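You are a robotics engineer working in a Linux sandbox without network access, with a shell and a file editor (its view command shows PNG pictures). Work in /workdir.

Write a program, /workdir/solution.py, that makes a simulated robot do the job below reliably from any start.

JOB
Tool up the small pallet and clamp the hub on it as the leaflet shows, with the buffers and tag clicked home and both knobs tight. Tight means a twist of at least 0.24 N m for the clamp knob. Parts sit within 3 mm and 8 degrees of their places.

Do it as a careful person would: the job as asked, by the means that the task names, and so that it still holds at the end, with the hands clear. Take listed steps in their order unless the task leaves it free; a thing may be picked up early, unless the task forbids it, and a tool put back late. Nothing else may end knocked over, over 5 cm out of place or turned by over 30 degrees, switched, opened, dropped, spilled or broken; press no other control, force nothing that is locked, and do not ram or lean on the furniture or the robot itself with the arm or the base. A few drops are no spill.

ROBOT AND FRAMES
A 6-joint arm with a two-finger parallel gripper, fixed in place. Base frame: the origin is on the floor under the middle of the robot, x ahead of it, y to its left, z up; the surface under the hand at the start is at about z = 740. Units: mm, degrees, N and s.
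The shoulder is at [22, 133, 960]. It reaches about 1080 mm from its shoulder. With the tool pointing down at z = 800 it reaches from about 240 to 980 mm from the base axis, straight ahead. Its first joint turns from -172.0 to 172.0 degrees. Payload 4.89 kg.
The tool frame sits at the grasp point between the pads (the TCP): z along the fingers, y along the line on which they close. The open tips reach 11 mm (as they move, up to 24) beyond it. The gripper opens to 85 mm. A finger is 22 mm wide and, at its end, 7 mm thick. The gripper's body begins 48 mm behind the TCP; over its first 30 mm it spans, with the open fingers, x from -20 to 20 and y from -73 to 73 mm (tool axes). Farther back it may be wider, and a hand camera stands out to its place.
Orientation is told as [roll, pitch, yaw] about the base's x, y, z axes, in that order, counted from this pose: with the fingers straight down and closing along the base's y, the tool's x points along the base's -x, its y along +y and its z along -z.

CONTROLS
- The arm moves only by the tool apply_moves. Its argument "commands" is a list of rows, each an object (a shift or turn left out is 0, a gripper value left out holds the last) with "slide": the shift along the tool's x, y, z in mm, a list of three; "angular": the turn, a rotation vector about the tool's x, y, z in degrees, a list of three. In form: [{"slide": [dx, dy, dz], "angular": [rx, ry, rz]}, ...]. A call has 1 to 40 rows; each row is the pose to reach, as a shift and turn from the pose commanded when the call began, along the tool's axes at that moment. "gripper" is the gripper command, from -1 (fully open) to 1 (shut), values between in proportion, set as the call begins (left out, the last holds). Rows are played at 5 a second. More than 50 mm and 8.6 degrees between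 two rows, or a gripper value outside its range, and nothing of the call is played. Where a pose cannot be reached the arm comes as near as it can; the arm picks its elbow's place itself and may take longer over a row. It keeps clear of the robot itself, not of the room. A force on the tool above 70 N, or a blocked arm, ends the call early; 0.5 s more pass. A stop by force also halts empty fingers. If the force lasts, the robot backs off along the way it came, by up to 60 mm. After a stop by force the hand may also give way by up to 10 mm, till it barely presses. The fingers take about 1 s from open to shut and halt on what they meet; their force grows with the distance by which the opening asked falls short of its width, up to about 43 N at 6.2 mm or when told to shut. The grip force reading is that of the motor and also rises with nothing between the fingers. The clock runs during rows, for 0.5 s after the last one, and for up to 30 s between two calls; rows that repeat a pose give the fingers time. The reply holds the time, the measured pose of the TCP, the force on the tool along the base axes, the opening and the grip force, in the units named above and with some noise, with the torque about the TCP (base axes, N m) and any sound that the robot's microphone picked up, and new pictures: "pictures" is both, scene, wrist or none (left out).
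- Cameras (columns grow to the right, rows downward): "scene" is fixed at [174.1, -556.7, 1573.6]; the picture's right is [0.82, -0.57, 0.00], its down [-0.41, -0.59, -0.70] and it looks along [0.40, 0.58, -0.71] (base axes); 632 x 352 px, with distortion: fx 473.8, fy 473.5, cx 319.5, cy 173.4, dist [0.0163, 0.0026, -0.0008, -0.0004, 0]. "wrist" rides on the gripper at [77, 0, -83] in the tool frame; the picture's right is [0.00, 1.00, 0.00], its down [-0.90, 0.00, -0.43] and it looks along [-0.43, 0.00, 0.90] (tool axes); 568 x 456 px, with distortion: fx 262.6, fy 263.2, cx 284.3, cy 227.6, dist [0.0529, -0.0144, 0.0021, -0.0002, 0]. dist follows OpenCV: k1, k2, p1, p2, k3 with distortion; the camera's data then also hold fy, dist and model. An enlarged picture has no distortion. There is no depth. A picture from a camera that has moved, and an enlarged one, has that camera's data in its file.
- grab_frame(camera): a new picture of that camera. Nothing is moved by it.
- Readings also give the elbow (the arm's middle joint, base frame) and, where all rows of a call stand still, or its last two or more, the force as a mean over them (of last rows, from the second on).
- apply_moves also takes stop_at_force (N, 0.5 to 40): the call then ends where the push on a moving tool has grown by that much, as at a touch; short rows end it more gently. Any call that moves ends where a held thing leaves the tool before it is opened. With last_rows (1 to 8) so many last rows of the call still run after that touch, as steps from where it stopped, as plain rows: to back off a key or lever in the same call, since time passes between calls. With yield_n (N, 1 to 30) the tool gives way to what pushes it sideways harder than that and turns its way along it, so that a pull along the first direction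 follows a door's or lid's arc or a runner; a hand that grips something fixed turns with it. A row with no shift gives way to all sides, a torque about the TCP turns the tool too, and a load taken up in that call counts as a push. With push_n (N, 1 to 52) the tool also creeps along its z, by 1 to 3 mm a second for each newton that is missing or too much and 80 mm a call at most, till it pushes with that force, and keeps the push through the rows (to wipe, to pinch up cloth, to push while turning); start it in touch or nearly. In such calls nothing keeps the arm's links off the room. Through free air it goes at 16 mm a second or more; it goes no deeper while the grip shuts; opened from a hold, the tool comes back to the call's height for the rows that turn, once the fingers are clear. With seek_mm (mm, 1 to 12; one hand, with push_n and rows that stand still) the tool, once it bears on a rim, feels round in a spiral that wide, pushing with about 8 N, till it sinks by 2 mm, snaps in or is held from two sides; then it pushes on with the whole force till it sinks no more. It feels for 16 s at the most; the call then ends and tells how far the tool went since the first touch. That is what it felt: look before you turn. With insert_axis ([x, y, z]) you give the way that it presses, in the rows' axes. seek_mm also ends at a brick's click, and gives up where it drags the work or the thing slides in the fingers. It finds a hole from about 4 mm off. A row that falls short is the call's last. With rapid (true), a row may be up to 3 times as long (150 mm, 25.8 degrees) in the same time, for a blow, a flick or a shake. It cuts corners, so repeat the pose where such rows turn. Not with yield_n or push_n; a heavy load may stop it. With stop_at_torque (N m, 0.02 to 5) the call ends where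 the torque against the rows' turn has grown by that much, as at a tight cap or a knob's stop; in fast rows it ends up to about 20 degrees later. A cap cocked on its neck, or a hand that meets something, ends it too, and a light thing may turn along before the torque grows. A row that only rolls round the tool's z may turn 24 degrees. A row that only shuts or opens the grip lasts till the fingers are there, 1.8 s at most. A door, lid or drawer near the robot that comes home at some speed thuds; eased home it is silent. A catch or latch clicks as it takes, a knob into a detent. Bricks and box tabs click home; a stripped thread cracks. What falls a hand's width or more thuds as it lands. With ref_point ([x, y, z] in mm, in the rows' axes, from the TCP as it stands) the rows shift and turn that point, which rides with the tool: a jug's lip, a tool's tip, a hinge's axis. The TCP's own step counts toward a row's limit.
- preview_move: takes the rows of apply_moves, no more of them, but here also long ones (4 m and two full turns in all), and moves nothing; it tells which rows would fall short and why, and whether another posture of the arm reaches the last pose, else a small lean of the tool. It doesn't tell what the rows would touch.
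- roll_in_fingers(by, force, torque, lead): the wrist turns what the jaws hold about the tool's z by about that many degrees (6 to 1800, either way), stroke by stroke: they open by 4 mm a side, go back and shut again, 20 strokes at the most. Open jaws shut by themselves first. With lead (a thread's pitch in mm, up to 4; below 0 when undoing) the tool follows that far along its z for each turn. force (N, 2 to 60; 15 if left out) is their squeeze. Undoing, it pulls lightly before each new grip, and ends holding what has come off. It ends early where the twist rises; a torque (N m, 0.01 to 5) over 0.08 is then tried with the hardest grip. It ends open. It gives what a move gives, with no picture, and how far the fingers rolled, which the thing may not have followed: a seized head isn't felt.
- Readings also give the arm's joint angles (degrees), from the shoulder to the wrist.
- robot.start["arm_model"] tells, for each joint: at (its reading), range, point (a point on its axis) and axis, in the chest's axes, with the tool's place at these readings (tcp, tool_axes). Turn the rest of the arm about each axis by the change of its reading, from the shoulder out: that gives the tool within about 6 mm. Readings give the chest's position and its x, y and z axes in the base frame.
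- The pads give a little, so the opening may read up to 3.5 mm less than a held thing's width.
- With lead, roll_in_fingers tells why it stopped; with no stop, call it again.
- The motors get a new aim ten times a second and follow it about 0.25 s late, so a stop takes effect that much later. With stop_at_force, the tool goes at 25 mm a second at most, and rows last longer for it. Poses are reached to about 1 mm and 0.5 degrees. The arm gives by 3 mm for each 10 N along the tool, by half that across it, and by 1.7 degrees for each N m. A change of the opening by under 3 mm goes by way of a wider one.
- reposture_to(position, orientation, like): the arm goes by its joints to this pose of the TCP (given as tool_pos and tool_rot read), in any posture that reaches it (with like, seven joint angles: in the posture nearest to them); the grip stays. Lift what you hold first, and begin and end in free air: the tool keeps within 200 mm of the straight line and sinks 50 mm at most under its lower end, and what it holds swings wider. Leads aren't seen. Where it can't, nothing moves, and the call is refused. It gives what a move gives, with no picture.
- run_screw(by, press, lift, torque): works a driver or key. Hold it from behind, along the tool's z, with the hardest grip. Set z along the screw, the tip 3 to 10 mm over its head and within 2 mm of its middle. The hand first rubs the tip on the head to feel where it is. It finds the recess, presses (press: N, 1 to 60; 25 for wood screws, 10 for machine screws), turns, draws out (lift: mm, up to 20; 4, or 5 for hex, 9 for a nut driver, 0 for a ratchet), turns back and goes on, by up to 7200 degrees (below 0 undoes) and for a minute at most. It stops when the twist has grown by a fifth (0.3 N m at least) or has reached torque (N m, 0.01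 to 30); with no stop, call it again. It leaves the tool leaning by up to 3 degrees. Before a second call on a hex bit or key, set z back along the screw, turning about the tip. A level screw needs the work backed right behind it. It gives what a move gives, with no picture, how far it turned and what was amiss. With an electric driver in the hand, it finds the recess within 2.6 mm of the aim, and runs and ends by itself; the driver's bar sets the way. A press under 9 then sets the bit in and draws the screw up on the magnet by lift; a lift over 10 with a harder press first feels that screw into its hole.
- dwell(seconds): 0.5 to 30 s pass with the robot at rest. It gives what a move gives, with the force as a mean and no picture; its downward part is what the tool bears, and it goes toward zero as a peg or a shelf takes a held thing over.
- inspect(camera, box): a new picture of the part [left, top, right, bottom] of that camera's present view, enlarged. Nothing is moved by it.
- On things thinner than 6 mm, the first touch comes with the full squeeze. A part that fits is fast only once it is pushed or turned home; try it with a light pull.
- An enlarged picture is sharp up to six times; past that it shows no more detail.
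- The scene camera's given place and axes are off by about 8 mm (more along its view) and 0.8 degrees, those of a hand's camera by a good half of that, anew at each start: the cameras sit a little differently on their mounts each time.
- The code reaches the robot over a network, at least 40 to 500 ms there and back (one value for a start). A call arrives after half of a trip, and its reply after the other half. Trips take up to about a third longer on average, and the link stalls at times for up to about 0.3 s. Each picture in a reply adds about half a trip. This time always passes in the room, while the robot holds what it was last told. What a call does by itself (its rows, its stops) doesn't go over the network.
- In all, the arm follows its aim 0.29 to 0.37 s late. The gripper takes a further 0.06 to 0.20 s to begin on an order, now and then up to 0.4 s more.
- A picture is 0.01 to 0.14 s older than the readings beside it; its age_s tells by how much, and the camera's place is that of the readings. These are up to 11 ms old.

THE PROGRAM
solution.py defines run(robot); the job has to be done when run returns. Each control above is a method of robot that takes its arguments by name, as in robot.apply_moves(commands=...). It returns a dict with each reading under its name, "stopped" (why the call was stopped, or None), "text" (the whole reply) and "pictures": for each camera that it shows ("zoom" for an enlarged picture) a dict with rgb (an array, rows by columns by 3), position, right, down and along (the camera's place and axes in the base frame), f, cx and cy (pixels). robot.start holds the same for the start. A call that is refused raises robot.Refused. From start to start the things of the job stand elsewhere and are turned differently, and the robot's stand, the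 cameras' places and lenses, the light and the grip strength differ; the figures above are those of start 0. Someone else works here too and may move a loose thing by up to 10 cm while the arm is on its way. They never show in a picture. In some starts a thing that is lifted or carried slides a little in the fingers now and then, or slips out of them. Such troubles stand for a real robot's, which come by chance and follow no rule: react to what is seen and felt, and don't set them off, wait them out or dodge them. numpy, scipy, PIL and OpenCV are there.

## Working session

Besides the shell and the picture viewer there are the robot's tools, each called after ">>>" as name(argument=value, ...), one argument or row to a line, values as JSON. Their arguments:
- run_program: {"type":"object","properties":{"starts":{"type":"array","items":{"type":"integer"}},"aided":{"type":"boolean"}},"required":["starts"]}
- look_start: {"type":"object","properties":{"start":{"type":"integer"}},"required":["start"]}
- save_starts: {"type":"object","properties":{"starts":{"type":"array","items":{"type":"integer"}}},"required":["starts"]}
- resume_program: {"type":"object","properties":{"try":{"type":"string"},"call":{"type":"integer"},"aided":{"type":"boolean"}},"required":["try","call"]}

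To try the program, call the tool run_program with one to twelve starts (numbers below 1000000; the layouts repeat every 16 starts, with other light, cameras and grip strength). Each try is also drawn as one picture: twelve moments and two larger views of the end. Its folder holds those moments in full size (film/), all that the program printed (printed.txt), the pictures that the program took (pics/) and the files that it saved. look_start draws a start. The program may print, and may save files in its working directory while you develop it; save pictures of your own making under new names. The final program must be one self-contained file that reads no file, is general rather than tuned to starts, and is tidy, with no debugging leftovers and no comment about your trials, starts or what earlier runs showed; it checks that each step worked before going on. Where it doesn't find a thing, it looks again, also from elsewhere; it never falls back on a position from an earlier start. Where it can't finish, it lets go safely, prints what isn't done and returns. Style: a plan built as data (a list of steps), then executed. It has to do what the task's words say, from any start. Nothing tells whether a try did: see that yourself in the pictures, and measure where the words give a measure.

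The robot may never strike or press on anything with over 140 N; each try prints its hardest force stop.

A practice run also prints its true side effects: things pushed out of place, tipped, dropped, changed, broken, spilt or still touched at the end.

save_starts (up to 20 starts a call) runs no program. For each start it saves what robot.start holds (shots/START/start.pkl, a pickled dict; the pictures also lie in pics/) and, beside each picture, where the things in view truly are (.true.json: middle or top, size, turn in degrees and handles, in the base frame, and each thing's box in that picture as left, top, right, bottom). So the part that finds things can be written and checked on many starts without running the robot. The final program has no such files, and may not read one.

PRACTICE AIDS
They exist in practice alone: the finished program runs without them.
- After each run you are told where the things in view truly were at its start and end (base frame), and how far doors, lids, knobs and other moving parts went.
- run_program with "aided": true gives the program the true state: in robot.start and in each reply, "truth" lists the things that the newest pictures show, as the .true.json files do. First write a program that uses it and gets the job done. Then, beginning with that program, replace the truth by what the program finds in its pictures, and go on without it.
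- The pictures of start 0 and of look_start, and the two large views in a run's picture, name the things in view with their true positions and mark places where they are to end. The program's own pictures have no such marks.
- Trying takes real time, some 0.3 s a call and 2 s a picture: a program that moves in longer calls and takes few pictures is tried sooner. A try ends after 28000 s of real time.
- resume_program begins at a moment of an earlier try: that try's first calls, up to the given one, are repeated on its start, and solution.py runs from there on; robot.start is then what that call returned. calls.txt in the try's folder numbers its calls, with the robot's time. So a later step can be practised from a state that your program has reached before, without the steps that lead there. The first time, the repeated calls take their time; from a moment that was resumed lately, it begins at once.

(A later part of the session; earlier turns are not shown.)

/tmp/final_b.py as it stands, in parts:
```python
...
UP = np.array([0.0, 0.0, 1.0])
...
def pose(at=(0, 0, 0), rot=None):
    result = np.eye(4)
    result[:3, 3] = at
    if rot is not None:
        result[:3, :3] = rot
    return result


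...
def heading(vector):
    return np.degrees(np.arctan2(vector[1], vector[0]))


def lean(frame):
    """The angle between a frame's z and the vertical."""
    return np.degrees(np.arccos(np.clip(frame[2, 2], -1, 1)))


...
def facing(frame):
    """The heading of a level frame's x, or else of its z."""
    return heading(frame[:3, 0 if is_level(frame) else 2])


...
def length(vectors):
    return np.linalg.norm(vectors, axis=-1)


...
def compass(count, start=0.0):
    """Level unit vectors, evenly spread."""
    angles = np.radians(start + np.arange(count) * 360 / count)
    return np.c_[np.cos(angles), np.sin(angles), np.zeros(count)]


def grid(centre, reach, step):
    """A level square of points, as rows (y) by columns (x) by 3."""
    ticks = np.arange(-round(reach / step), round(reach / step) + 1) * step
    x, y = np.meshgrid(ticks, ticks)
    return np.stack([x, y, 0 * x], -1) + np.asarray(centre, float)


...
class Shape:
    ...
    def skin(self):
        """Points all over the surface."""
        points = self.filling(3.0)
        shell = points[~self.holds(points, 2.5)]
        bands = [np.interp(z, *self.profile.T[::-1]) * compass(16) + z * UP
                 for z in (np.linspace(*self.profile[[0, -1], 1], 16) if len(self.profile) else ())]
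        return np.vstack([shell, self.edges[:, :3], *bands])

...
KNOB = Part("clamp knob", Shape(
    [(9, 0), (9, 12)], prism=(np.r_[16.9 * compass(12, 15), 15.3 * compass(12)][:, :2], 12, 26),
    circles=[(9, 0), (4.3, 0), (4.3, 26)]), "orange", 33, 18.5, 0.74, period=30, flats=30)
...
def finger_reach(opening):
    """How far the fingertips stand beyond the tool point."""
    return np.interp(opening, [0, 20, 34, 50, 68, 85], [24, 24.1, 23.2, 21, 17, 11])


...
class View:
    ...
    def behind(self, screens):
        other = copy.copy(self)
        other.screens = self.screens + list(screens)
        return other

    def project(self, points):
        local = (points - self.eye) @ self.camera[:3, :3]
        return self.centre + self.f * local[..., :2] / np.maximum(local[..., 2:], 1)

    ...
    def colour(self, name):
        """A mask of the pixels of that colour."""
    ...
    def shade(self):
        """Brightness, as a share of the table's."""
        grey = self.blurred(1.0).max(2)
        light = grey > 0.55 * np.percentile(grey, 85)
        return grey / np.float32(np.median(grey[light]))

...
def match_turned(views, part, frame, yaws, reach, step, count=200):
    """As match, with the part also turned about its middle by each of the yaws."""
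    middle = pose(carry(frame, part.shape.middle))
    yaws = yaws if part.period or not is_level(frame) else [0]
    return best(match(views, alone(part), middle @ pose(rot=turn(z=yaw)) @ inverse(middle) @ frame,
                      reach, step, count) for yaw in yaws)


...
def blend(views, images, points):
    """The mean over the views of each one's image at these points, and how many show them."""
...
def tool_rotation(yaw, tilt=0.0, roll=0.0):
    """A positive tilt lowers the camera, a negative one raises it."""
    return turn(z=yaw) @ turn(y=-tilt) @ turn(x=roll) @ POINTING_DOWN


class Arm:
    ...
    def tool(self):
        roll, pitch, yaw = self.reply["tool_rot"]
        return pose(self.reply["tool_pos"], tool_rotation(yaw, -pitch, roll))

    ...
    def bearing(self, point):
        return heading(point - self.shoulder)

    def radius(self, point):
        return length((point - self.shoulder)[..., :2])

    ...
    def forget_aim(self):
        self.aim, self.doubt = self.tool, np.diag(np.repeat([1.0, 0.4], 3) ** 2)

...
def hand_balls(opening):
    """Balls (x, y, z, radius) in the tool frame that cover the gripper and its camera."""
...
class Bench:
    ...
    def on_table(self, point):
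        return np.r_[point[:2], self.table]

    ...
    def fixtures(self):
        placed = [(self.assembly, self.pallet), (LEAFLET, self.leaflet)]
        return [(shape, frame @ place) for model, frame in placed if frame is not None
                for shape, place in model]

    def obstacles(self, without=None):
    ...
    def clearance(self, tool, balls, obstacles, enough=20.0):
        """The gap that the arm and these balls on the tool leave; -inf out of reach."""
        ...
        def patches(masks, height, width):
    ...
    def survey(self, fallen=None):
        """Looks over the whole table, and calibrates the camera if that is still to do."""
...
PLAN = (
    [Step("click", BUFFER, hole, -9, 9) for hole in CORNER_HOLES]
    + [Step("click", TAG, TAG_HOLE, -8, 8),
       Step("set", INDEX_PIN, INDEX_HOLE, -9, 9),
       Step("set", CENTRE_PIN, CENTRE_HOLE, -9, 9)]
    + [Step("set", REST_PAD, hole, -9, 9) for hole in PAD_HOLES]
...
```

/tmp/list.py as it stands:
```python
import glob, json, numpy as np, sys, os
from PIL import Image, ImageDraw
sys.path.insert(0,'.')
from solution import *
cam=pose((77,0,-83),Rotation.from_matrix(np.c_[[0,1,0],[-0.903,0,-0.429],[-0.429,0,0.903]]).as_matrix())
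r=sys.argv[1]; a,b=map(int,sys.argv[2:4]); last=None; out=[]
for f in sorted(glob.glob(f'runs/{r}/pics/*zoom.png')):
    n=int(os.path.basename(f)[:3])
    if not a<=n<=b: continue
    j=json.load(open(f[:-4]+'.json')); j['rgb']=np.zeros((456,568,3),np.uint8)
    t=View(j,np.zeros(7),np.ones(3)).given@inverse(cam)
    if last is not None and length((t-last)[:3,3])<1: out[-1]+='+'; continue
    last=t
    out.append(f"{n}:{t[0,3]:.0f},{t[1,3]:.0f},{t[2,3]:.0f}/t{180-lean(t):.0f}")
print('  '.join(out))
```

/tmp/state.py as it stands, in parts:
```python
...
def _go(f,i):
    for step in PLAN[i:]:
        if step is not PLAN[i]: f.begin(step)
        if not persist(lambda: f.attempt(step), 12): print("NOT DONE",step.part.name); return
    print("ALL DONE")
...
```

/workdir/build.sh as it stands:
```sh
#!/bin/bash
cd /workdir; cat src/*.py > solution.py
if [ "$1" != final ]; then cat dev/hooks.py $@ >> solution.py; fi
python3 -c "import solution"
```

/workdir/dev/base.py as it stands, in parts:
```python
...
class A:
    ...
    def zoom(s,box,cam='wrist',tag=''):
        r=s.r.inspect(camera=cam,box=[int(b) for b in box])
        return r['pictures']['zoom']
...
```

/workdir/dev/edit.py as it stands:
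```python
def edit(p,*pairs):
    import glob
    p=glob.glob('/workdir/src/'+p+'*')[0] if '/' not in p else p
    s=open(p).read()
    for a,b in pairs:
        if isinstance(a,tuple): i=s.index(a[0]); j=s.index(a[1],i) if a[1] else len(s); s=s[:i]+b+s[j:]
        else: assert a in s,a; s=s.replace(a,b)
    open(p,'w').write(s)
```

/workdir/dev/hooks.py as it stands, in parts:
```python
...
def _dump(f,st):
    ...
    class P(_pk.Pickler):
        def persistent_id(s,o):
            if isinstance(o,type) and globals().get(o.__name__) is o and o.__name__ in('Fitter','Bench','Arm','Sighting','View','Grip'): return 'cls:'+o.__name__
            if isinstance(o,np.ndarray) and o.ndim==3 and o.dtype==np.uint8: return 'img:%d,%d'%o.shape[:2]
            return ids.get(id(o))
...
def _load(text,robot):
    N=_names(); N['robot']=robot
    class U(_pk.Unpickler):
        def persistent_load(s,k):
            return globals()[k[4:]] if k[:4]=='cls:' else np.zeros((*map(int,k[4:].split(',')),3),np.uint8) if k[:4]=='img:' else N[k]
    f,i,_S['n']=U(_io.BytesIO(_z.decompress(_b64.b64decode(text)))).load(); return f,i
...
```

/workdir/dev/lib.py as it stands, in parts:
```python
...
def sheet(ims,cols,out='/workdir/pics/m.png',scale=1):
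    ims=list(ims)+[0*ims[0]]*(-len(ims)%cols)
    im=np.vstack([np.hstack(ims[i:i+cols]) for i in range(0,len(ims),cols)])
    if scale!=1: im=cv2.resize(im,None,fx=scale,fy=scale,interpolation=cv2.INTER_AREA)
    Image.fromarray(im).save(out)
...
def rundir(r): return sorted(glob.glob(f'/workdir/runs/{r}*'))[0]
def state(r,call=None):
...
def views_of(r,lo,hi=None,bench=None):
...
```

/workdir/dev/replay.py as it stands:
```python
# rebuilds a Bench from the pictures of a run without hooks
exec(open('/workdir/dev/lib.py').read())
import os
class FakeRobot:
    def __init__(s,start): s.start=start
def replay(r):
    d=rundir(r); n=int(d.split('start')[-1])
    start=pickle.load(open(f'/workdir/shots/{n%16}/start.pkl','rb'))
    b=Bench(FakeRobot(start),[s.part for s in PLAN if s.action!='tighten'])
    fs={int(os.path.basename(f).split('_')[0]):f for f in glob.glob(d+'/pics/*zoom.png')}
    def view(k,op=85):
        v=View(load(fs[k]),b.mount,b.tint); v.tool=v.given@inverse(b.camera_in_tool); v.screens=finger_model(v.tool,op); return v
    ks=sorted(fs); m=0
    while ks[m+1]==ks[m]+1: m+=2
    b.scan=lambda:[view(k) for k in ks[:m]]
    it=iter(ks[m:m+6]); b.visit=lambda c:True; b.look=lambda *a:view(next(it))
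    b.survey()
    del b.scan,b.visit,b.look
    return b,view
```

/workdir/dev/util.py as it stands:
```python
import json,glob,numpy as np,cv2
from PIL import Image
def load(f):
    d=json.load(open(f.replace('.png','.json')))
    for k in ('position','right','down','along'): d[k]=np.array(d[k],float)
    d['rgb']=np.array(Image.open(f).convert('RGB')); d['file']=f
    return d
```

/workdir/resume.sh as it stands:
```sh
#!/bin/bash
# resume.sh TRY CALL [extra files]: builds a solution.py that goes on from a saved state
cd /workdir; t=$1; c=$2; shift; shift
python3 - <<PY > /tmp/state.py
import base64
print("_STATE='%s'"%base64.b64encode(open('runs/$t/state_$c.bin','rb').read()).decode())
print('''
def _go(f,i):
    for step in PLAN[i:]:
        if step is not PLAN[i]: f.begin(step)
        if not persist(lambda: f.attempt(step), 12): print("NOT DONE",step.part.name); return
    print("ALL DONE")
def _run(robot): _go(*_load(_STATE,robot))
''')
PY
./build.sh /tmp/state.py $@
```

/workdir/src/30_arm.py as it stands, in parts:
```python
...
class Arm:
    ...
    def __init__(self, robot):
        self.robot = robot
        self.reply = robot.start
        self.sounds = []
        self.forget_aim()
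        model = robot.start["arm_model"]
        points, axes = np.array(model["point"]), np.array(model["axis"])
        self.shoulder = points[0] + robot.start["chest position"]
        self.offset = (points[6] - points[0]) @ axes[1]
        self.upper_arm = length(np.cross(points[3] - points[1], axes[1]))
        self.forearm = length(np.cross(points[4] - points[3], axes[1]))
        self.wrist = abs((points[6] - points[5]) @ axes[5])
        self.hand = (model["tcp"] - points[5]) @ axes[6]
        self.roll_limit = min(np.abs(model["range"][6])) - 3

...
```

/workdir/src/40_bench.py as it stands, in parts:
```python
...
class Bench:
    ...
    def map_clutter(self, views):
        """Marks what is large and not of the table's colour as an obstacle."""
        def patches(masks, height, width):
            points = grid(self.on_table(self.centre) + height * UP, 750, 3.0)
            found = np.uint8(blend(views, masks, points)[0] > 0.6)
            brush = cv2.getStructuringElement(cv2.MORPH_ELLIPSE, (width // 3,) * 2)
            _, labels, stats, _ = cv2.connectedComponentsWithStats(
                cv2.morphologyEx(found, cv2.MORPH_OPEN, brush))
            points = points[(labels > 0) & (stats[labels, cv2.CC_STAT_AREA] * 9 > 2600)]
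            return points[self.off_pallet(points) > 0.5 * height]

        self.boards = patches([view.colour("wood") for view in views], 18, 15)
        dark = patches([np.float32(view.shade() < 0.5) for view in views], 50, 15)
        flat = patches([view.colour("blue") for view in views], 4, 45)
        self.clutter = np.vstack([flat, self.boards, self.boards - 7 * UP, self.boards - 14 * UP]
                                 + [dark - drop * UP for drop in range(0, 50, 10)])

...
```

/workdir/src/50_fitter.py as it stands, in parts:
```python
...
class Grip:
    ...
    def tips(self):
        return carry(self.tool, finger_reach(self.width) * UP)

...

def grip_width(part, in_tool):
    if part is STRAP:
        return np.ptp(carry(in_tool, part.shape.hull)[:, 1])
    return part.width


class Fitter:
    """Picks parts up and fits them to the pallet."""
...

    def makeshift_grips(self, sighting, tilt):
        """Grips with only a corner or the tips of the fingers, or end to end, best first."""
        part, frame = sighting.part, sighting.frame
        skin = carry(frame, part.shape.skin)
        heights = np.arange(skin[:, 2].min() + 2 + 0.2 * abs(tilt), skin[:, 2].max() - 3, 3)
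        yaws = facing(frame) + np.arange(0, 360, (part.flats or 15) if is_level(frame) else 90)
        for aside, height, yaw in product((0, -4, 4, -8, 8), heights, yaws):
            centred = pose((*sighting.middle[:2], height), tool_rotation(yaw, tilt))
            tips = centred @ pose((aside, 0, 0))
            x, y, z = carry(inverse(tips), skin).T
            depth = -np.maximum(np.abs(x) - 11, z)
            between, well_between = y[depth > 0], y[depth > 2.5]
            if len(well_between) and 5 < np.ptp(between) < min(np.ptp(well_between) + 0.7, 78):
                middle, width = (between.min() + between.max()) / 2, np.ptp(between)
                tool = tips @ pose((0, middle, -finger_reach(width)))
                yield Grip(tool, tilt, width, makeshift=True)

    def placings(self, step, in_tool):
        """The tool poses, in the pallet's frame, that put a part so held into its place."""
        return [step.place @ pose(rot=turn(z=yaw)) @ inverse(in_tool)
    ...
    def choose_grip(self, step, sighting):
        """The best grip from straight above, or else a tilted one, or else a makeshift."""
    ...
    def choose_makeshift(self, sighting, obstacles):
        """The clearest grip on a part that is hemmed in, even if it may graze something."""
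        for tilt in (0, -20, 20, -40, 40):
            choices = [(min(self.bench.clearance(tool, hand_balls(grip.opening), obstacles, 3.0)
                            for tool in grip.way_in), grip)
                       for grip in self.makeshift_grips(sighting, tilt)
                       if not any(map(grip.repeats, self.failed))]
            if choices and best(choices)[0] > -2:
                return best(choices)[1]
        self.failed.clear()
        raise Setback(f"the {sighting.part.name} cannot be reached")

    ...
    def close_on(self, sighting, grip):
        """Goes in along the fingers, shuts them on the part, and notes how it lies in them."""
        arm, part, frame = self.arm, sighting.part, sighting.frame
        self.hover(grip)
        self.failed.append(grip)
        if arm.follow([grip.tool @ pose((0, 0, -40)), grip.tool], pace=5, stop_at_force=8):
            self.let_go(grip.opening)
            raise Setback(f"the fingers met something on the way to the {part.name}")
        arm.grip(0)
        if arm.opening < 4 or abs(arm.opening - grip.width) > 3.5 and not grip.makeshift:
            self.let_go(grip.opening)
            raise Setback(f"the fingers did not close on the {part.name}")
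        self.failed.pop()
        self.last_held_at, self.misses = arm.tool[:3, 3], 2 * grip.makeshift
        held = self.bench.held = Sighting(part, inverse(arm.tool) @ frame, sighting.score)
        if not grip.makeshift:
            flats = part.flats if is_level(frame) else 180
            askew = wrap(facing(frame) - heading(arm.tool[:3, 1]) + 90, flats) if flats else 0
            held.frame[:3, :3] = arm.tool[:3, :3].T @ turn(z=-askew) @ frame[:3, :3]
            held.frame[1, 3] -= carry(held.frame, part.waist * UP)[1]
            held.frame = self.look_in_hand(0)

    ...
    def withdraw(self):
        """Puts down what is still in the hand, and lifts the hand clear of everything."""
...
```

>>> run_program(
  starts=[96011,456012,608013,344014,992015],
)

```text
start 96011: the program ran to its end; ended at 1418 s after 488 calls; force stops 0; side effects: none; picture: runs/034_start96011/film.png
truly, at the start (base frame, mm): small pallet middle [660.0, 350.0, 773.0], turned -90.0 degrees; rest pad middle [658.0, 745.0, 752.0], turned 161.0 degrees; rest pad middle [533.0, 728.0, 752.0], turned -55.0 degrees; rest pad middle [722.0, 520.0, 752.0], turned 169.0 degrees; centre pin middle [502.0, 378.0, 763.0], turned 145.0 degrees; index pin middle [533.0, 584.0, 758.0], turned 100.0 degrees; heel post middle [435.0, 182.0, 762.0], turned 21.0 degrees; strap clamp middle [488.0, 448.0, 746.0], turned 82.0 degrees; heel post middle [712.0, 162.0, 762.0], turned 176.0 degrees; strap clamp middle [570.0, -78.0, 746.0], turned -45.0 degrees; flanged hub middle [782.0, 687.0, 756.0], turned 106.0 degrees; corner buffer middle [513.0, 152.0, 753.0], turned 83.0 degrees; corner buffer middle [480.0, 265.0, 753.0], turned 160.0 degrees; corner buffer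 middle [525.0, 92.0, 753.0], turned -107.0 degrees; corner buffer middle [783.0, 203.0, 753.0], turned -119.0 degrees; data tag middle [427.0, 224.0, 750.0], turned 15.0 degrees
truly, at the end (base frame, mm): small pallet middle [659.0, 350.0, 773.0], turned -90.0 degrees; rest pad middle [640.0, 319.0, 758.0], turned 21.0 degrees; centre pin middle [659.0, 350.0, 769.0], turned 135.0 degrees; index pin middle [624.0, 351.0, 764.0], turned 80.0 degrees; heel post middle [660.0, 447.0, 768.0], turned 90.0 degrees; strap clamp middle [660.0, 422.0, 789.0], turned 90.0 degrees; heel post middle [658.0, 254.0, 768.0], turned 96.0 degrees; strap clamp middle [659.0, 279.0, 789.0], turned -91.0 degrees; flanged hub middle [660.0, 350.0, 787.0], turned 180.0 degrees; corner buffer middle [591.0, 244.0, 760.0], turned -28.0 degrees; corner buffer middle [727.0, 244.0, 760.0], turned 131.0 degrees; corner buffer middle [591.0, 456.0, 760.0], turned 2.0 degrees; corner buffer middle [727.0, 456.0, 760.0], turned -100.0 degrees; data tag middle [593.0, 406.0, 759.0], turned 115.0 degrees; clamp knob middle [659.0, 414.0, 808.0], turned -21.0 degrees; clamp knob middle [659.0, 286.0, 808.0], turned -86.0 degrees
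The clamp knob at (-64, 0) took a twist of 0.44 N m.
The clamp knob at (64, 0) took a twist of 0.44 N m.
The pallet is tooled up, and the hub is clamped.

start 456012: the program ran to its end; ended at 1257 s after 505 calls; force stops 0; side effects: none; picture: runs/034_start456012/film.png
truly, at the start (base frame, mm): small pallet middle [710.0, 200.0, 773.0], turned -90.0 degrees; rest pad middle [490.0, 461.0, 752.0], turned 176.0 degrees; rest pad middle [836.0, 285.0, 752.0], turned 33.0 degrees; rest pad middle [802.0, 630.0, 752.0], turned -120.0 degrees; centre pin middle [555.0, 546.0, 763.0], turned -171.0 degrees; index pin middle [585.0, 298.0, 758.0], turned 58.0 degrees; heel post middle [553.0, 50.0, 762.0], turned -178.0 degrees; strap clamp middle [589.0, 422.0, 746.0], turned -104.0 degrees; heel post middle [574.0, -8.0, 762.0], turned -40.0 degrees; strap clamp middle [517.0, 185.0, 746.0], turned 92.0 degrees; flanged hub middle [827.0, 516.0, 756.0], turned -92.0 degrees; corner buffer middle [582.0, 164.0, 753.0], turned 59.0 degrees; corner buffer middle [843.0, -216.0, 753.0], turned -29.0 degrees; corner buffer middle [578.0, -203.0, 753.0], turned 171.0 degrees; corner buffer middle [752.0, -212.0, 753.0], turned -35.0 degrees; data tag middle [885.0, -48.0, 750.0], turned -4.0 degrees
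truly, at the end (base frame, mm): small pallet middle [711.0, 200.0, 773.0], turned -90.0 degrees; rest pad middle [693.0, 169.0, 758.0], turned -57.0 degrees; centre pin middle [711.0, 199.0, 769.0], turned 159.0 degrees; index pin middle [676.0, 199.0, 764.0], turned 39.0 degrees; heel post middle [710.0, 295.0, 768.0], turned -87.0 degrees; strap clamp middle [711.0, 271.0, 789.0], turned 91.0 degrees; heel post middle [712.0, 104.0, 768.0], turned -100.0 degrees; strap clamp middle [712.0, 129.0, 789.0], turned -89.0 degrees; flanged hub middle [711.0, 199.0, 787.0], turned -90.0 degrees; corner buffer middle [642.0, 305.0, 760.0], turned 159.0 degrees; corner buffer middle [643.0, 93.0, 760.0], turned -130.0 degrees; corner buffer middle [779.0, 94.0, 760.0], turned 171.0 degrees; corner buffer middle [778.0, 306.0, 760.0], turned 55.0 degrees; data tag middle [644.0, 255.0, 759.0], turned 16.0 degrees; clamp knob middle [710.0, 264.0, 808.0], turned -68.0 degrees; clamp knob middle [711.0, 136.0, 808.0], turned 62.0 degrees
The clamp knob at (-64, 0) took a twist of 0.45 N m.
The clamp knob at (64, 0) took a twist of 0.41 N m.
The pallet is tooled up, and the hub is clamped.

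start 608013: the program ran to its end; ended at 1428 s after 645 calls; force stops 0; side effects: none; picture: runs/034_start608013/film.png
truly, at the start (base frame, mm): small pallet middle [686.0, 229.0, 773.0], turned -97.0 degrees; rest pad middle [801.0, 694.0, 752.0], turned -66.0 degrees; rest pad middle [642.0, 395.0, 752.0], turned -159.0 degrees; rest pad middle [546.0, 317.0, 752.0], turned -90.0 degrees; centre pin middle [455.0, 672.0, 763.0], turned 149.0 degrees; index pin middle [720.0, 414.0, 758.0], turned -130.0 degrees; heel post middle [503.0, 252.0, 762.0], turned 44.0 degrees; strap clamp middle [466.0, 367.0, 746.0], turned 60.0 degrees; heel post middle [638.0, -166.0, 762.0], turned -8.0 degrees; strap clamp middle [417.0, 99.0, 746.0], turned 74.0 degrees; flanged hub middle [780.0, 560.0, 756.0], turned -90.0 degrees; corner buffer middle [831.0, -7.0, 753.0], turned 5.0 degrees; corner buffer middle [541.0, 242.0, 753.0], turned -1.0 degrees; corner buffer middle [685.0, -177.0, 753.0], turned -156.0 degrees; corner buffer middle [544.0, -137.0, 753.0], turned 8.0 degrees; data tag middle [497.0, 162.0, 750.0], turned -32.0 degrees
truly, at the end (base frame, mm): small pallet middle [686.0, 230.0, 773.0], turned -97.0 degrees; rest pad middle [672.0, 262.0, 758.0], turned -126.0 degrees; centre pin middle [687.0, 230.0, 769.0], turned -63.0 degrees; index pin middle [651.0, 234.0, 764.0], turned -136.0 degrees; heel post middle [698.0, 325.0, 768.0], turned 107.0 degrees; strap clamp middle [694.0, 301.0, 789.0], turned 83.0 degrees; strap clamp middle [678.0, 160.0, 791.0], turned -98.0 degrees; flanged hub middle [687.0, 230.0, 788.0], turned -97.0 degrees; corner buffer middle [631.0, 343.0, 760.0], turned 76.0 degrees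; corner buffer middle [606.0, 133.0, 760.0], turned -108.0 degrees; corner buffer middle [766.0, 327.0, 760.0], turned -72.0 degrees; corner buffer middle [741.0, 116.0, 760.0], turned 1.0 degrees; data tag middle [627.0, 293.0, 759.0], turned 121.0 degrees; clamp knob middle [770.0, 732.0, 756.0], turned -107.0 degrees; clamp knob middle [694.0, 293.0, 808.0], turned -149.0 degrees; pin board middle [650.0, 540.0, 749.0], turned -90.0 degrees
Setback: a move ended early (stopped in row 10: the held thing left the tool; the commanded pose is now the measured one).
Setback: a move ended early (stopped in row 18: the held thing left the tool; the commanded pose is now the measured one).
Setback: a move ended early (stopped in row 11: the held thing left the tool; the commanded pose is now the measured one).
Setback: no clamp knob was in sight.
Setback: the clamp knob cannot be reached.
Setback: the clamp knob cannot be reached.
Setback: the clamp knob cannot be reached.
Setback: the clamp knob cannot be reached.
Setback: the clamp knob cannot be reached.
Setback: the clamp knob cannot be reached.
Setback: the clamp knob cannot be reached.
Setback: the clamp knob cannot be reached.
Setback: the clamp knob cannot be reached.
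Setback: the clamp knob cannot be reached.
Setback: the clamp knob cannot be reached.
Setback: the clamp knob cannot be reached.
Setback: the clamp knob cannot be reached.
Setback: the clamp knob cannot be reached.
Setback: the clamp knob cannot be reached.
Setback: the clamp knob cannot be reached.
Setback: the clamp knob cannot be reached.
Setback: the clamp knob cannot be reached.
Setback: the clamp knob cannot be reached.
Setback: the clamp knob cannot be reached.
Setback: the clamp knob cannot be reached.
Setback: the clamp knob cannot be reached.
Not done: screw the clamp knob at (64, 0) on the pallet.
Not done: tighten the clamp knob at (-64, 0) on the pallet.
Not done: tighten the clamp knob at (64, 0) on the pallet.

start 344014: the program ran to its end; ended at 1413 s after 594 calls; force stops 0; side effects: none; picture: runs/034_start344014/film.png
truly, at the start (base frame, mm): small pallet middle [610.0, 137.0, 773.0], turned -124.0 degrees; rest pad middle [441.0, 267.0, 752.0], turned 81.0 degrees; rest pad middle [780.0, 389.0, 752.0], turned -159.0 degrees; rest pad middle [462.0, 352.0, 752.0], turned -39.0 degrees; centre pin middle [541.0, 435.0, 763.0], turned 112.0 degrees; index pin middle [495.0, 398.0, 758.0], turned 172.0 degrees; heel post middle [777.0, -51.0, 762.0], turned 71.0 degrees; strap clamp middle [598.0, 329.0, 746.0], turned -165.0 degrees; heel post middle [751.0, -305.0, 762.0], turned -39.0 degrees; strap clamp middle [491.0, -51.0, 746.0], turned 179.0 degrees; flanged hub middle [767.0, 551.0, 756.0], turned -93.0 degrees; corner buffer middle [813.0, -125.0, 753.0], turned -80.0 degrees; corner buffer middle [629.0, -295.0, 753.0], turned -74.0 degrees; corner buffer middle [783.0, 65.0, 753.0], turned -125.0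 degrees; corner buffer middle [663.0, -56.0, 761.0], turned 90.0 degrees; data tag middle [730.0, -262.0, 750.0], turned -11.0 degrees
truly, at the end (base frame, mm): small pallet middle [610.0, 138.0, 773.0], turned -124.0 degrees; rest pad middle [577.0, 123.0, 758.0], turned -54.0 degrees; centre pin middle [610.0, 139.0, 769.0], turned 78.0 degrees; index pin middle [581.0, 158.0, 764.0], turned 148.0 degrees; strap clamp middle [571.0, 80.0, 789.0], turned -124.0 degrees; heel post middle [557.0, 58.0, 768.0], turned -124.0 degrees; strap clamp middle [649.0, 198.0, 789.0], turned 56.0 degrees; flanged hub middle [609.0, 139.0, 787.0], turned -124.0 degrees; corner buffer middle [494.0, 88.0, 760.0], turned 177.0 degrees; corner buffer middle [607.0, 12.0, 760.0], turned -113.0 degrees; corner buffer middle [725.0, 188.0, 760.0], turned -99.0 degrees; corner buffer middle [612.0, 264.0, 760.0], turned -174.0 degrees; data tag middle [586.0, 222.0, 759.0], turned 145.0 degrees; clamp knob middle [645.0, 191.0, 808.0], turned 10.0 degrees; clamp knob middle [574.0, 85.0, 808.0], turned -93.0 degrees; buffer board middle [638.0, -106.0, 749.0], turned -90.0 degrees
Setback: the corner buffer was not where it had been seen.
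Setback: the rest pad did not go into its place.
Setback: the rest pad did not go into its place.
The clamp knob at (-64, 0) took a twist of 0.46 N m.
The clamp knob at (64, 0) took a twist of 0.42 N m.
The pallet is tooled up, and the hub is clamped.

start 992015: the program ran to its end; ended at 1575 s after 594 calls; force stops 0; side effects: none; picture: runs/034_start992015/film.png
truly, at the start (base frame, mm): small pallet middle [665.0, 269.0, 773.0], turned -92.0 degrees; rest pad middle [695.0, 720.0, 752.0], turned -35.0 degrees; rest pad middle [841.0, 547.0, 752.0], turned 55.0 degrees; rest pad middle [594.0, 758.0, 752.0], turned 152.0 degrees; centre pin middle [728.0, 542.0, 763.0], turned -25.0 degrees; index pin middle [745.0, 728.0, 758.0], turned -102.0 degrees; heel post middle [575.0, -65.0, 762.0], turned 14.0 degrees; strap clamp middle [765.0, 474.0, 746.0], turned 116.0 degrees; heel post middle [478.0, 21.0, 762.0], turned 95.0 degrees; strap clamp middle [530.0, 149.0, 746.0], turned -97.0 degrees; flanged hub middle [420.0, 481.0, 756.0], turned 117.0 degrees; corner buffer middle [819.0, -151.0, 753.0], turned 165.0 degrees; corner buffer middle [794.0, -96.0, 753.0], turned 70.0 degrees; corner buffer middle [841.0, -57.0, 753.0], turned 104.0 degrees; corner buffer middle [415.0, 94.0, 753.0], turned -46.0 degrees; data tag middle [818.0, 25.0, 750.0], turned -64.0 degrees
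truly, at the end (base frame, mm): small pallet middle [666.0, 269.0, 773.0], turned -91.0 degrees; rest pad middle [647.0, 239.0, 758.0], turned -171.0 degrees; centre pin middle [666.0, 269.0, 769.0], turned -36.0 degrees; index pin middle [631.0, 270.0, 764.0], turned 6.0 degrees; heel post middle [668.0, 365.0, 768.0], turned 103.0 degrees; strap clamp middle [668.0, 340.0, 789.0], turned 89.0 degrees; heel post middle [664.0, 173.0, 768.0], turned 42.0 degrees; strap clamp middle [664.0, 198.0, 789.0], turned -91.0 degrees; flanged hub middle [666.0, 270.0, 787.0], turned 88.0 degrees; corner buffer middle [595.0, 165.0, 760.0], turned 94.0 degrees; corner buffer middle [736.0, 373.0, 760.0], turned 119.0 degrees; corner buffer middle [731.0, 161.0, 760.0], turned 102.0 degrees; corner buffer middle [600.0, 377.0, 760.0], turned 62.0 degrees; data tag middle [601.0, 327.0, 759.0], turned -35.0 degrees; clamp knob middle [667.0, 333.0, 808.0], turned 46.0 degrees; clamp knob middle [664.0, 205.0, 808.0], turned 0.0 degrees
Setback: a move ended early (stopped in row 10: the held thing left the tool; the commanded pose is now the measured one).
Setback: a move ended early (stopped in row 16: the held thing left the tool; the commanded pose is now the measured one).
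The clamp knob at (-64, 0) took a twist of 0.44 N m.
The clamp knob at (64, 0) took a twist of 0.41 N m.
The pallet is tooled up, and the hub is clamped.
```

```bash
cd /workdir; python3 /tmp/list.py 034_start608013 560 999 | cut -c1-1100; ls runs/034_start608013/film | tail -1; python3 - <<'E'
from PIL import Image
import glob
a=Image.open(sorted(glob.glob('runs/034_start608013/film/*'))[-1]).convert('RGB')
fs=sorted(glob.glob('runs/034_start608013/pics/*zoom.png'))
b=Image.open(fs[-1]); b.thumbnail((440,352))
m=Image.new('RGB',(a.width+440,max(a.height,352))); m.paste(a,(0,0)); m.paste(b,(a.width,0)); m.save('pics/m.png')
E
```

```text
570:676,288,915/t0  573:831,411,863/t0  576:772,400,828/t0  579:770,401,779/t0  585:661,388,1030/t0+  588:735,241,1029/t0+  591:807,365,1032/t0+  595:435,-74,1058/t0+  598:417,133,1055/t0+  601:294,300,1056/t0+  604:379,484,1055/t0+  607:550,314,1055/t0+  610:634,85,1056/t0+  613:620,-157,1056/t0+  616:797,-227,1054/t11+  619:830,-27,1057/t11+  622:811,171,1056/t11+  625:741,362,1056/t11+  628:624,525,1057/t11+  632:470,652,1057/t11+  636:769,732,881/t30  639:769,732,882/t30  642:769,732,883/t30+++  654:769,731,883/t30+++  666:769,732,882/t30  669:768,731,883/t30  672:769,731,883/t30+++++++++
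11_1428s.png
```

View /workdir/pics/m.png

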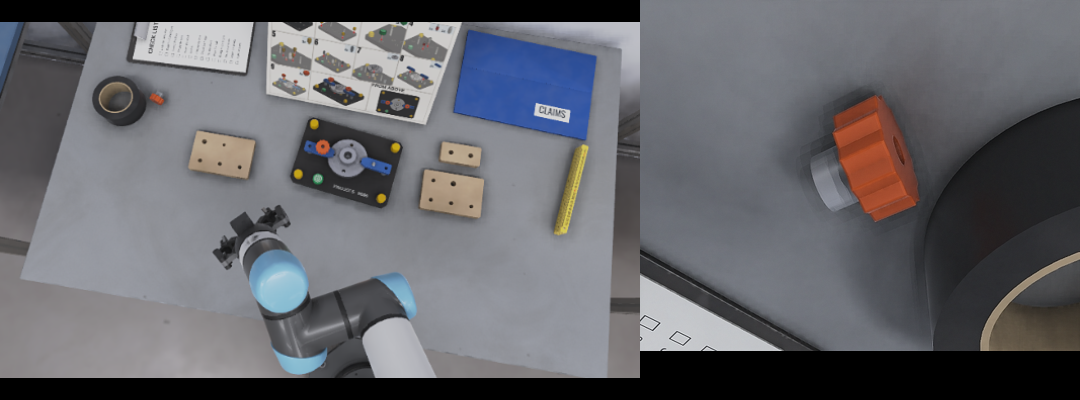

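```bash
cd /workdir && cat > /tmp/t3.py <<'E'
exec(open('/workdir/dev/replay.py').read())
b,view=replay('034_start608013')
print('shoulder',b.arm.shoulder,'r',b.arm.radius(np.array([770,732,756.])))
c0=b.clutter.copy()
for st in PLAN[:16]: b.assembly.append((st.part.shape,st.place)); b.wanted.remove(st.part)
ks=[595,598,601,604,607,610,613,616,619,622,625,628,632]
b.scan=lambda:[view(k+j) for k in ks for j in (0,1)]
b.survey(fallen=KNOB); del b.scan
s=b.loose[0]; print(s.score,s.middle,lean(s.frame),facing(s.frame))
A=view(636); s.frame=match_turned([A],KNOB,s.frame,(-8,-4,0,4,8),9,0.75)[1]; print(s.middle)
pickle.dump((b.clutter,c0,s.frame,b.pallet,b.leaflet,b.table,b.mount,b.tint),open('/tmp/k.pkl','wb'))
f=Fitter(b); obs=b.obstacles(without=s); free=cKDTree([[0,0,0]])
for tilt in (0,-20,20,-40,40):
    G=list(f.makeshift_grips(s,tilt)); D={}
    for g in G:
        c=min(b.clearance(t,hand_balls(g.opening),obs,3.0) for t in g.way_in)
        y=round(heading(g.tool[:3,1])-90); D[y]=max(D.get(y,-np.inf),round(float(c),1))
    print(tilt,len(G),D)
im=A.rgb.copy()
for z,col in ((50,(255,0,255)),(10,(0,255,255))):
    P=b.clutter[np.abs(b.clutter[:,2]-b.table-z)<0.5]
    for u,v in A.project(P): cv2.circle(im,(int(u),int(v)),1,col,-1)
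sheet([im,cv2.resize(view(632).rgb,im.shape[1::-1]),cv2.resize(view(633).rgb,im.shape[1::-1])],3,scale=0.8)
P=b.clutter[(length(b.clutter[:,:2]-[770,800])<130)&(np.abs(b.clutter[:,2]-b.table-50)<0.5)]; print(P.min(0),P.max(0))
P=c0[(length(c0[:,:2]-[770,800])<130)&(np.abs(c0[:,2]-b.table-50)<0.5)]; print(P.min(0),P.max(0))
E
python3 /tmp/t3.py
```

```text
Traceback (most recent call last):
  File "/tmp/t3.py", line 2, in <module>
    b,view=replay('034_start608013')
           ~~~~~~^^^^^^^^^^^^^^^^^^^
  File "<string>", line 17, in replay
  File "/workdir/src/40_bench.py", line 327, in survey
    self.calibrate_camera()
    ~~~~~~~~~~~~~~~~~~~~~^^
  File "/workdir/src/40_bench.py", line 224, in calibrate_camera
    raise Setback("the camera could not be calibrated on the pallet")
Setback: the camera could not be calibrated on the pallet
```

View /workdir/pics/m.png

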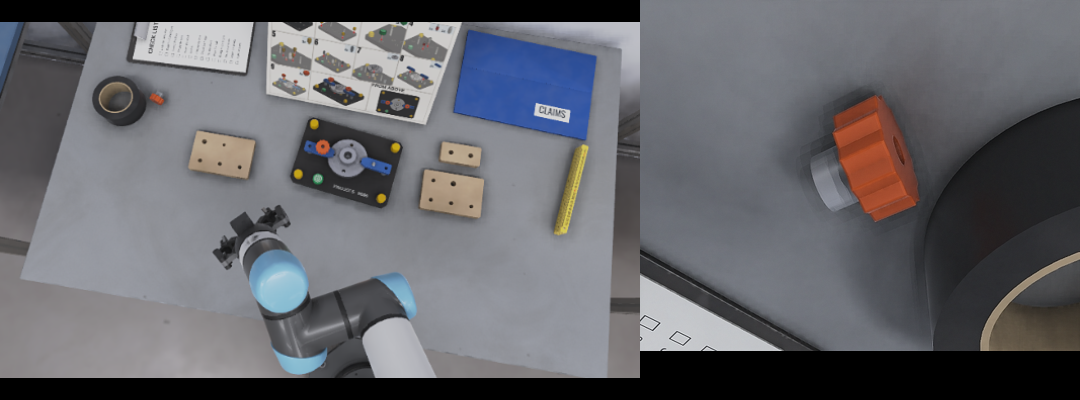

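>>> save_starts(
  starts=[608013,344014],
)

```text
shots/608013: start.pkl, pics/000_scene.true.json, pics/000_wrist.true.json
shots/344014: start.pkl, pics/000_scene.true.json, pics/000_wrist.true.json
```

```bash
cd /workdir && python3 /tmp/list.py 034_start608013 1 70; python3 - <<'E'
exec(open('/workdir/dev/edit.py').read())
edit('/workdir/dev/replay.py',("shots/{n%16}/start.pkl","shots/{n if os.path.exists(f\"/workdir/shots/{n}\") else n%16}/start.pkl"),("b.visit=lambda c:True","b.travel=lambda c:True"),("del b.scan,b.visit","del b.scan,b.travel"))
E
```

```text
3:488,-102,1055/t0+  7:448,213,1056/t0+  10:206,414,1054/t0+  14:208,624,1056/t0+  18:514,451,1056/t0+  21:686,140,1055/t0+  25:664,-212,1055/t0+  29:834,-302,1058/t11+  33:891,-19,1057/t11+  36:849,268,1056/t11+  40:709,518,1055/t11+  44:491,708,1057/t11+  47:224,816,1056/t11+  52:750,161,927/t0  54:685,330,927/t0  57:675,261,946/t15  60:745,256,894/t15  62:677,252,987/t0  65:672,233,928/t0
```

```bash
cd /workdir && python3 /tmp/t3.py 2>&1 | tail -12
```

```text
Traceback (most recent call last):
  File "/tmp/t3.py", line 2, in <module>
    b,view=replay('034_start608013')
           ~~~~~~^^^^^^^^^^^^^^^^^^^
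  File "<string>", line 17, in replay
  File "/workdir/src/40_bench.py", line 327, in survey
    self.calibrate_camera()
    ~~~~~~~~~~~~~~~~~~~~~^^
  File "/workdir/src/40_bench.py", line 224, in calibrate_camera
    raise Setback("the camera could not be calibrated on the pallet")
Setback: the camera could not be calibrated on the pallet
```

```bash
cd /workdir && cat > /tmp/t4.py <<'E'
exec(open('/workdir/dev/replay.py').read())
_c,_f,_p=calibrate,fit,find_pallet
def calibrate(v,p):
    r=_c(v,p); print('calib',len(v),r[0],r[2]); return r
def find_pallet(*a):
    r=_p(*a); print('pallet',len(a[0]),r[0],r[1][:3,3],facing(r[1])); return r
def fit(v,m,f,s,*a,**k):
    r=_f(v,m,f,s,*a,**k)
    if s==(5,5,10,2,2,3): print(round(r[0],2),end=' ')
    return r
try: replay('034_start608013')
except Setback as e: print(e)
E
python3 /tmp/t4.py
```

```text
pallet 10 0.7906831436187236 [678.96 230.78 741.55] -97.12933483133733
0.94 0.94 0.0 0.76 0.0 0.0 calib 6 [0. 0. 0. 0. 0. 0. 0.] inf
the camera could not be calibrated on the pallet
```

```bash
cd /workdir && python3 - <<'E'
exec(open('/workdir/dev/edit.py').read())
edit('/workdir/dev/replay.py',("while ks[m+1]==ks[m]+1: m+=2","while length(view(ks[m+1]).eye-view(ks[m]).eye)<2: m+=2"),("return b,view","view.keys=ks\n    return b,view"))
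edit('/tmp/t3.py',("[view(k+j) for k in ks for j in (0,1)]","[view(k) for k in view.keys if 595<=k<=634]"))
E
python3 /tmp/t3.py 2>&1 | tail -12
```

```text
shoulder [ 60.2   0.1 960.1] r 1019.5556139809147
0.9093868545580045 [769.95 732.85 757.05] 90.00000001928814 163.08210872561673
[769.2  732.85 757.05]
0 140 {-197: -inf, -107: -inf, -17: -inf, 73: -inf}
-20 110 {-197: -inf, -107: -inf, -17: -inf, 73: -inf}
20 110 {-197: -inf, -107: -inf, -17: -inf, 73: -inf}
-40 90 {-197: -inf, -107: -2.5, -17: -inf, 73: -inf}
40 90 {-197: -inf, -107: -inf, -17: -inf, 73: -2.5}
[668.48 723.04 790.69] [794.48 909.04 790.69]
[677.48 747.04 790.69] [788.48 873.04 790.69]
```

View /workdir/pics/m.png

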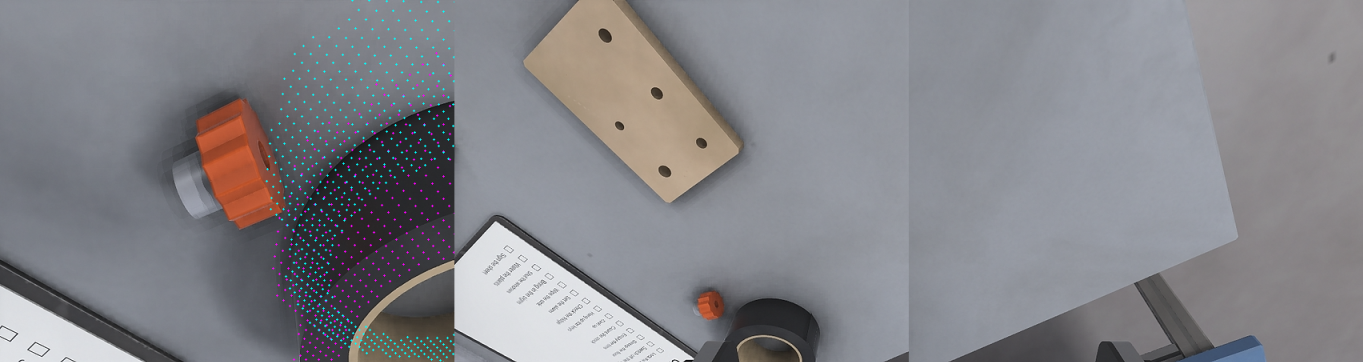

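```bash
cd /workdir && rm -rf /tmp/src_b && cp -r src /tmp/src_b && cat > /tmp/t5.py <<'E'
exec(open('/workdir/dev/lib.py').read())
import os
from multiprocessing import Pool
cam=pose((77,0,-83),Rotation.from_matrix(np.c_[[0,1,0],[-0.903,0,-0.429],[-0.429,0,0.903]]).as_matrix())
def job(d):
    r=d.split('/')[-1]; b=state(r).bench
    V=[v.behind(b.fixtures()[1:]) for v in views_of(r,1,70,bench=b)[:26]]
    D=[np.float32(v.shade()<0.5) for v in V]; Wd=[np.maximum(d_,v.colour('wood')) for d_,v in zip(D,V)]
    c=b.clutter[np.abs(b.clutter[:,2]-b.table-50)<0.5]
    br=b.arm.bearing(b.centre); guess=b.centre+560*compass(1,br+75)[0]
    P=grid(b.on_table(guess),240,3.0)
    hi=blend(V,D,P+50*UP)[0]>0.6; lo=blend(V,Wd,P+10*UP)[0]>0.6
    im=np.uint8(np.clip(blend(V,[np.float32(v.rgb.mean(2)) for v in V],P+48*UP)[0],0,255)); im=np.dstack([im]*3)
    im[hi&~lo,0]=220; im[hi&lo,1]=150
    return cv2.resize(im,None,fx=1.25,fy=1.25)
ds={}
for d in sorted(glob.glob('/workdir/runs/02[1-6]*')): ds[int(d.split('start')[-1])%16]=d
with Pool(2) as p: sheet(p.map(job,[ds[k] for k in sorted(ds)]),8)
E
python3 /tmp/t5.py
```

```text
(no output)
```

View /workdir/pics/m.png

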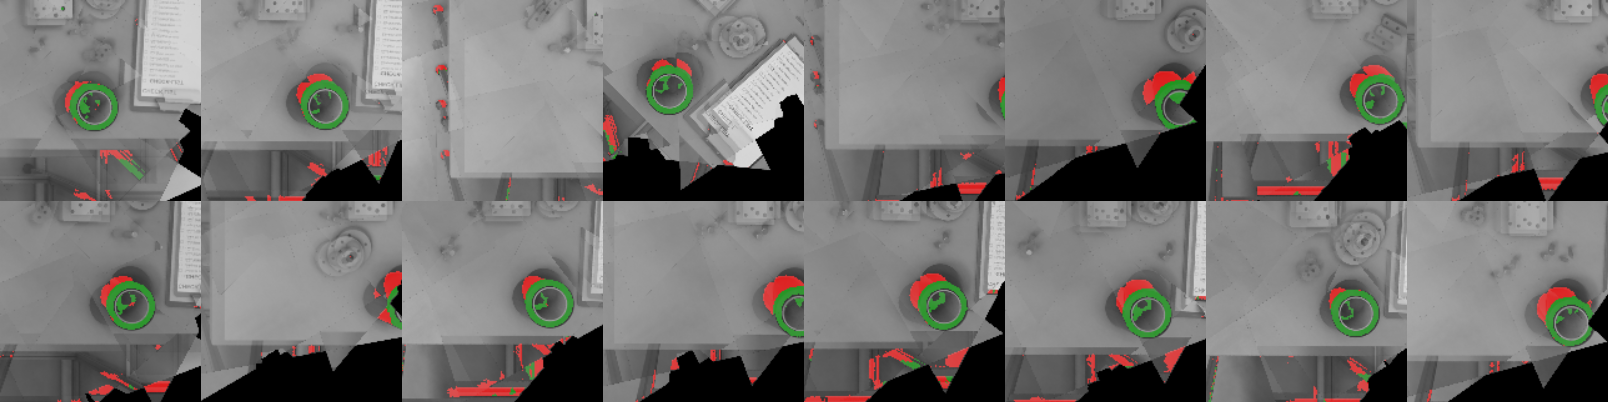

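```bash
cd /workdir && python3 - <<'E'
exec(open('/workdir/dev/edit.py').read())
edit('40',
('''        self.boards = patches([view.colour("wood") for view in views], 18, 15)
        dark = patches([np.float32(view.shade() < 0.5) for view in views], 50, 15)
''','''        wood = [view.colour("wood") for view in views]
        black = [np.float32(view.shade() < 0.5) for view in views]
        self.boards, tops = patches(wood, 18, 15), patches(black, 50, 15)
        dark = tops[blend(views, map(np.maximum, wood, black), tops - 40 * UP)[0] > 0.6]
'''))
edit('50',
('def makeshift_grips(self, sighting, tilt):','def makeshift_grips(self, sighting, tilt, roll):'),
('''        heights = np.arange(skin[:, 2].min() + 2 + 0.2 * abs(tilt), skin[:, 2].max() - 3, 3)
''','''        lowest = skin[:, 2].min() + 2 + 0.2 * abs(tilt)
        heights = np.arange(lowest, skin[:, 2].max() - 3, 3)
'''),
('tool_rotation(yaw, tilt))\n            tips','tool_rotation(yaw, tilt, roll))\n            tips'),
('''                tool = tips @ pose((0, middle, -finger_reach(width)))
                yield Grip(tool, tilt, width, makeshift=True)
''','''                tool = tips @ pose((0, middle, -finger_reach(width)))
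                grip = Grip(tool, tilt, width, makeshift=True)
                if grip.tips[2] - (grip.opening / 2 + 7) * abs(tool[2, 1]) > lowest - 1:
                    yield grip
'''),
('''        for tilt in (0, -20, 20, -40, 40):
''','''        for tilt, roll in MAKESHIFT_LEANS:
'''),
('self.makeshift_grips(sighting, tilt)','self.makeshift_grips(sighting, tilt, roll)'),
('''def grip_width(part, in_tool):''','''MAKESHIFT_LEANS = [(0, 0)] + [(side * tilt, side * roll) for tilt, roll in (
    (20, 0), (40, 0), (0, 18), (0, 28), (55, 0), (0, 38)) for side in (-1, 1)]


def grip_width(part, in_tool):'''))
edit('/tmp/t3.py',('for tilt in (0,-20,20,-40,40):','for tilt in MAKESHIFT_LEANS:'),('makeshift_grips(s,tilt)','makeshift_grips(s,*tilt)'),('print(tilt,len(G),D)','print(tilt,len(G),{k:v for k,v in D.items() if v>-99})'),('im=A.rgb.copy()','g=f.choose_grip(PLAN[16],s); print(g.makeshift,g.tilt,g.width,g.tips-s.middle,g.tool[:3,2])\nim=A.rgb.copy()'))
E
python3 /tmp/t3.py 2>&1 | tail -17
```

```text
[769.2  732.85 757.05]
(0, 0) 140 {}
(-20, 0) 103 {}
(20, 0) 103 {}
(-40, 0) 80 {-107: 3.0}
(40, 0) 80 {73: 3.0}
(0, -18) 29 {}
(0, 18) 29 {}
(0, -28) 21 {-197: 3.0}
(0, 28) 21 {-17: 3.0}
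(-55, 0) 64 {-107: 3.0}
(55, 0) 64 {73: -1.3}
(0, -38) 0 {}
(0, 38) 0 {}
True -40 26.000000008083646 [-0.    0.   -6.07] [ 0.19  0.61 -0.77]
[680.48 753.04 790.69] [794.48 909.04 790.69]
[680.48 762.04 790.69] [788.48 873.04 790.69]
```

```bash
cd /workdir && cat >> dev/replay.py <<'E'
def call_of(r,view,k):
    ins=[int(l.split()[0]) for l in open(rundir(r)+'/calls.txt') if 'inspect' in l]
    return ins[view.keys.index(k)]
def save_state(r,call,f,i):
    ids={id(f.arm.robot):'robot'}
    for k,v in list(globals().items()):
        if isinstance(v,Part) and k.isupper(): ids[id(v)]=k; ids[id(v.shape)]=k+'.shape'
        elif isinstance(v,Shape) and k.isupper(): ids[id(v)]=k
    class P(pickle.Pickler):
        def persistent_id(s,o):
            if isinstance(o,type) and o.__name__ in('Fitter','Bench','Arm','Sighting','View','Grip'): return 'cls:'+o.__name__
            if isinstance(o,np.ndarray) and o.ndim==3 and o.dtype==np.uint8: return 'img:%d,%d'%o.shape[:2]
            return ids.get(id(o))
    b=io.BytesIO(); P(b).dump((f,i,call)); open(rundir(r)+f'/state_{call}.bin','wb').write(zlib.compress(b.getvalue()))
E
cat > /tmp/t6.py <<'E'
exec(open('/workdir/dev/replay.py').read())
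r='034_start608013'; b,view=replay(r)
for st in PLAN[:16]: b.assembly.append((st.part.shape,st.place)); b.wanted.remove(st.part)
b.loose=[]; f=Fitter(b); c=call_of(r,view,591)-1; save_state(r,c,f,16); print(c)
print(blend([view(591)],map(np.maximum,[view(591).colour('wood')],[view(591).shade()]),np.zeros((0,3)))[0].shape)
E
python3 /tmp/t6.py | tee /tmp/o; cat > /tmp/x_sync.py <<'E'

def _run(robot):
    f,i=_load(_STATE,robot); f.arm.reply=robot.start; f.arm.forget_aim(); _go(f,i); f.withdraw()
E
./resume.sh 034_start608013 $(head -1 /tmp/o) /tmp/x_sync.py
```

```text
536
(0,)
```

>>> resume_program(
  try="034_start608013",
  call=536,
)

```text
start 608013: the program ran to its end; ended at 1736 s after 159 calls; force stops 0; side effects: none; picture: runs/036_start608013/film.png
truly, at the start (base frame, mm): small pallet middle [686.0, 229.0, 773.0], turned -97.0 degrees; rest pad middle [801.0, 694.0, 752.0], turned -66.0 degrees; rest pad middle [642.0, 395.0, 752.0], turned -159.0 degrees; rest pad middle [546.0, 317.0, 752.0], turned -90.0 degrees; centre pin middle [455.0, 672.0, 763.0], turned 149.0 degrees; index pin middle [720.0, 414.0, 758.0], turned -130.0 degrees; heel post middle [503.0, 252.0, 762.0], turned 44.0 degrees; strap clamp middle [466.0, 367.0, 746.0], turned 60.0 degrees; heel post middle [638.0, -166.0, 762.0], turned -8.0 degrees; strap clamp middle [417.0, 99.0, 746.0], turned 74.0 degrees; flanged hub middle [780.0, 560.0, 756.0], turned -90.0 degrees; corner buffer middle [831.0, -7.0, 753.0], turned 5.0 degrees; corner buffer middle [541.0, 242.0, 753.0], turned -1.0 degrees; corner buffer middle [685.0, -177.0, 753.0], turned -156.0 degrees; corner buffer middle [544.0, -137.0, 753.0], turned 8.0 degrees; data tag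 middle [497.0, 162.0, 750.0], turned -32.0 degrees
truly, at the end (base frame, mm): small pallet middle [686.0, 230.0, 773.0], turned -97.0 degrees; rest pad middle [665.0, 201.0, 758.0], turned 60.0 degrees; centre pin middle [686.0, 230.0, 769.0], turned -63.0 degrees; index pin middle [651.0, 235.0, 764.0], turned -137.0 degrees; heel post middle [698.0, 325.0, 768.0], turned 107.0 degrees; strap clamp middle [695.0, 301.0, 789.0], turned 84.0 degrees; heel post middle [674.0, 135.0, 768.0], turned -65.0 degrees; strap clamp middle [678.0, 159.0, 789.0], turned -97.0 degrees; flanged hub middle [687.0, 230.0, 787.0], turned -98.0 degrees; corner buffer middle [631.0, 343.0, 760.0], turned 76.0 degrees; corner buffer middle [605.0, 133.0, 760.0], turned -108.0 degrees; corner buffer middle [766.0, 327.0, 760.0], turned -72.0 degrees; corner buffer middle [740.0, 116.0, 760.0], turned 1.0 degrees; data tag middle [627.0, 294.0, 759.0], turned 121.0 degrees; clamp knob middle [678.0, 166.0, 808.0], turned 179.0 degrees; clamp knob middle [694.0, 293.0, 808.0], turned -151.0 degrees
                                                                                                                                                                                                                                                                                                                                                                                                                                                                                                                                                                                                                                                                                                                                                                                                                                                                                                                                                                                                                                                                                                                                                                                                                                                                                                                                                 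                                                                                                                                                                                                                                                                                                                                                                                                                                                                                                                                                                                                                                                                                                                                                                                                                                                                                                                                                                                                                                                                                                                                                                                                                 calls 695 pics 55 cpu 17 real 335
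```

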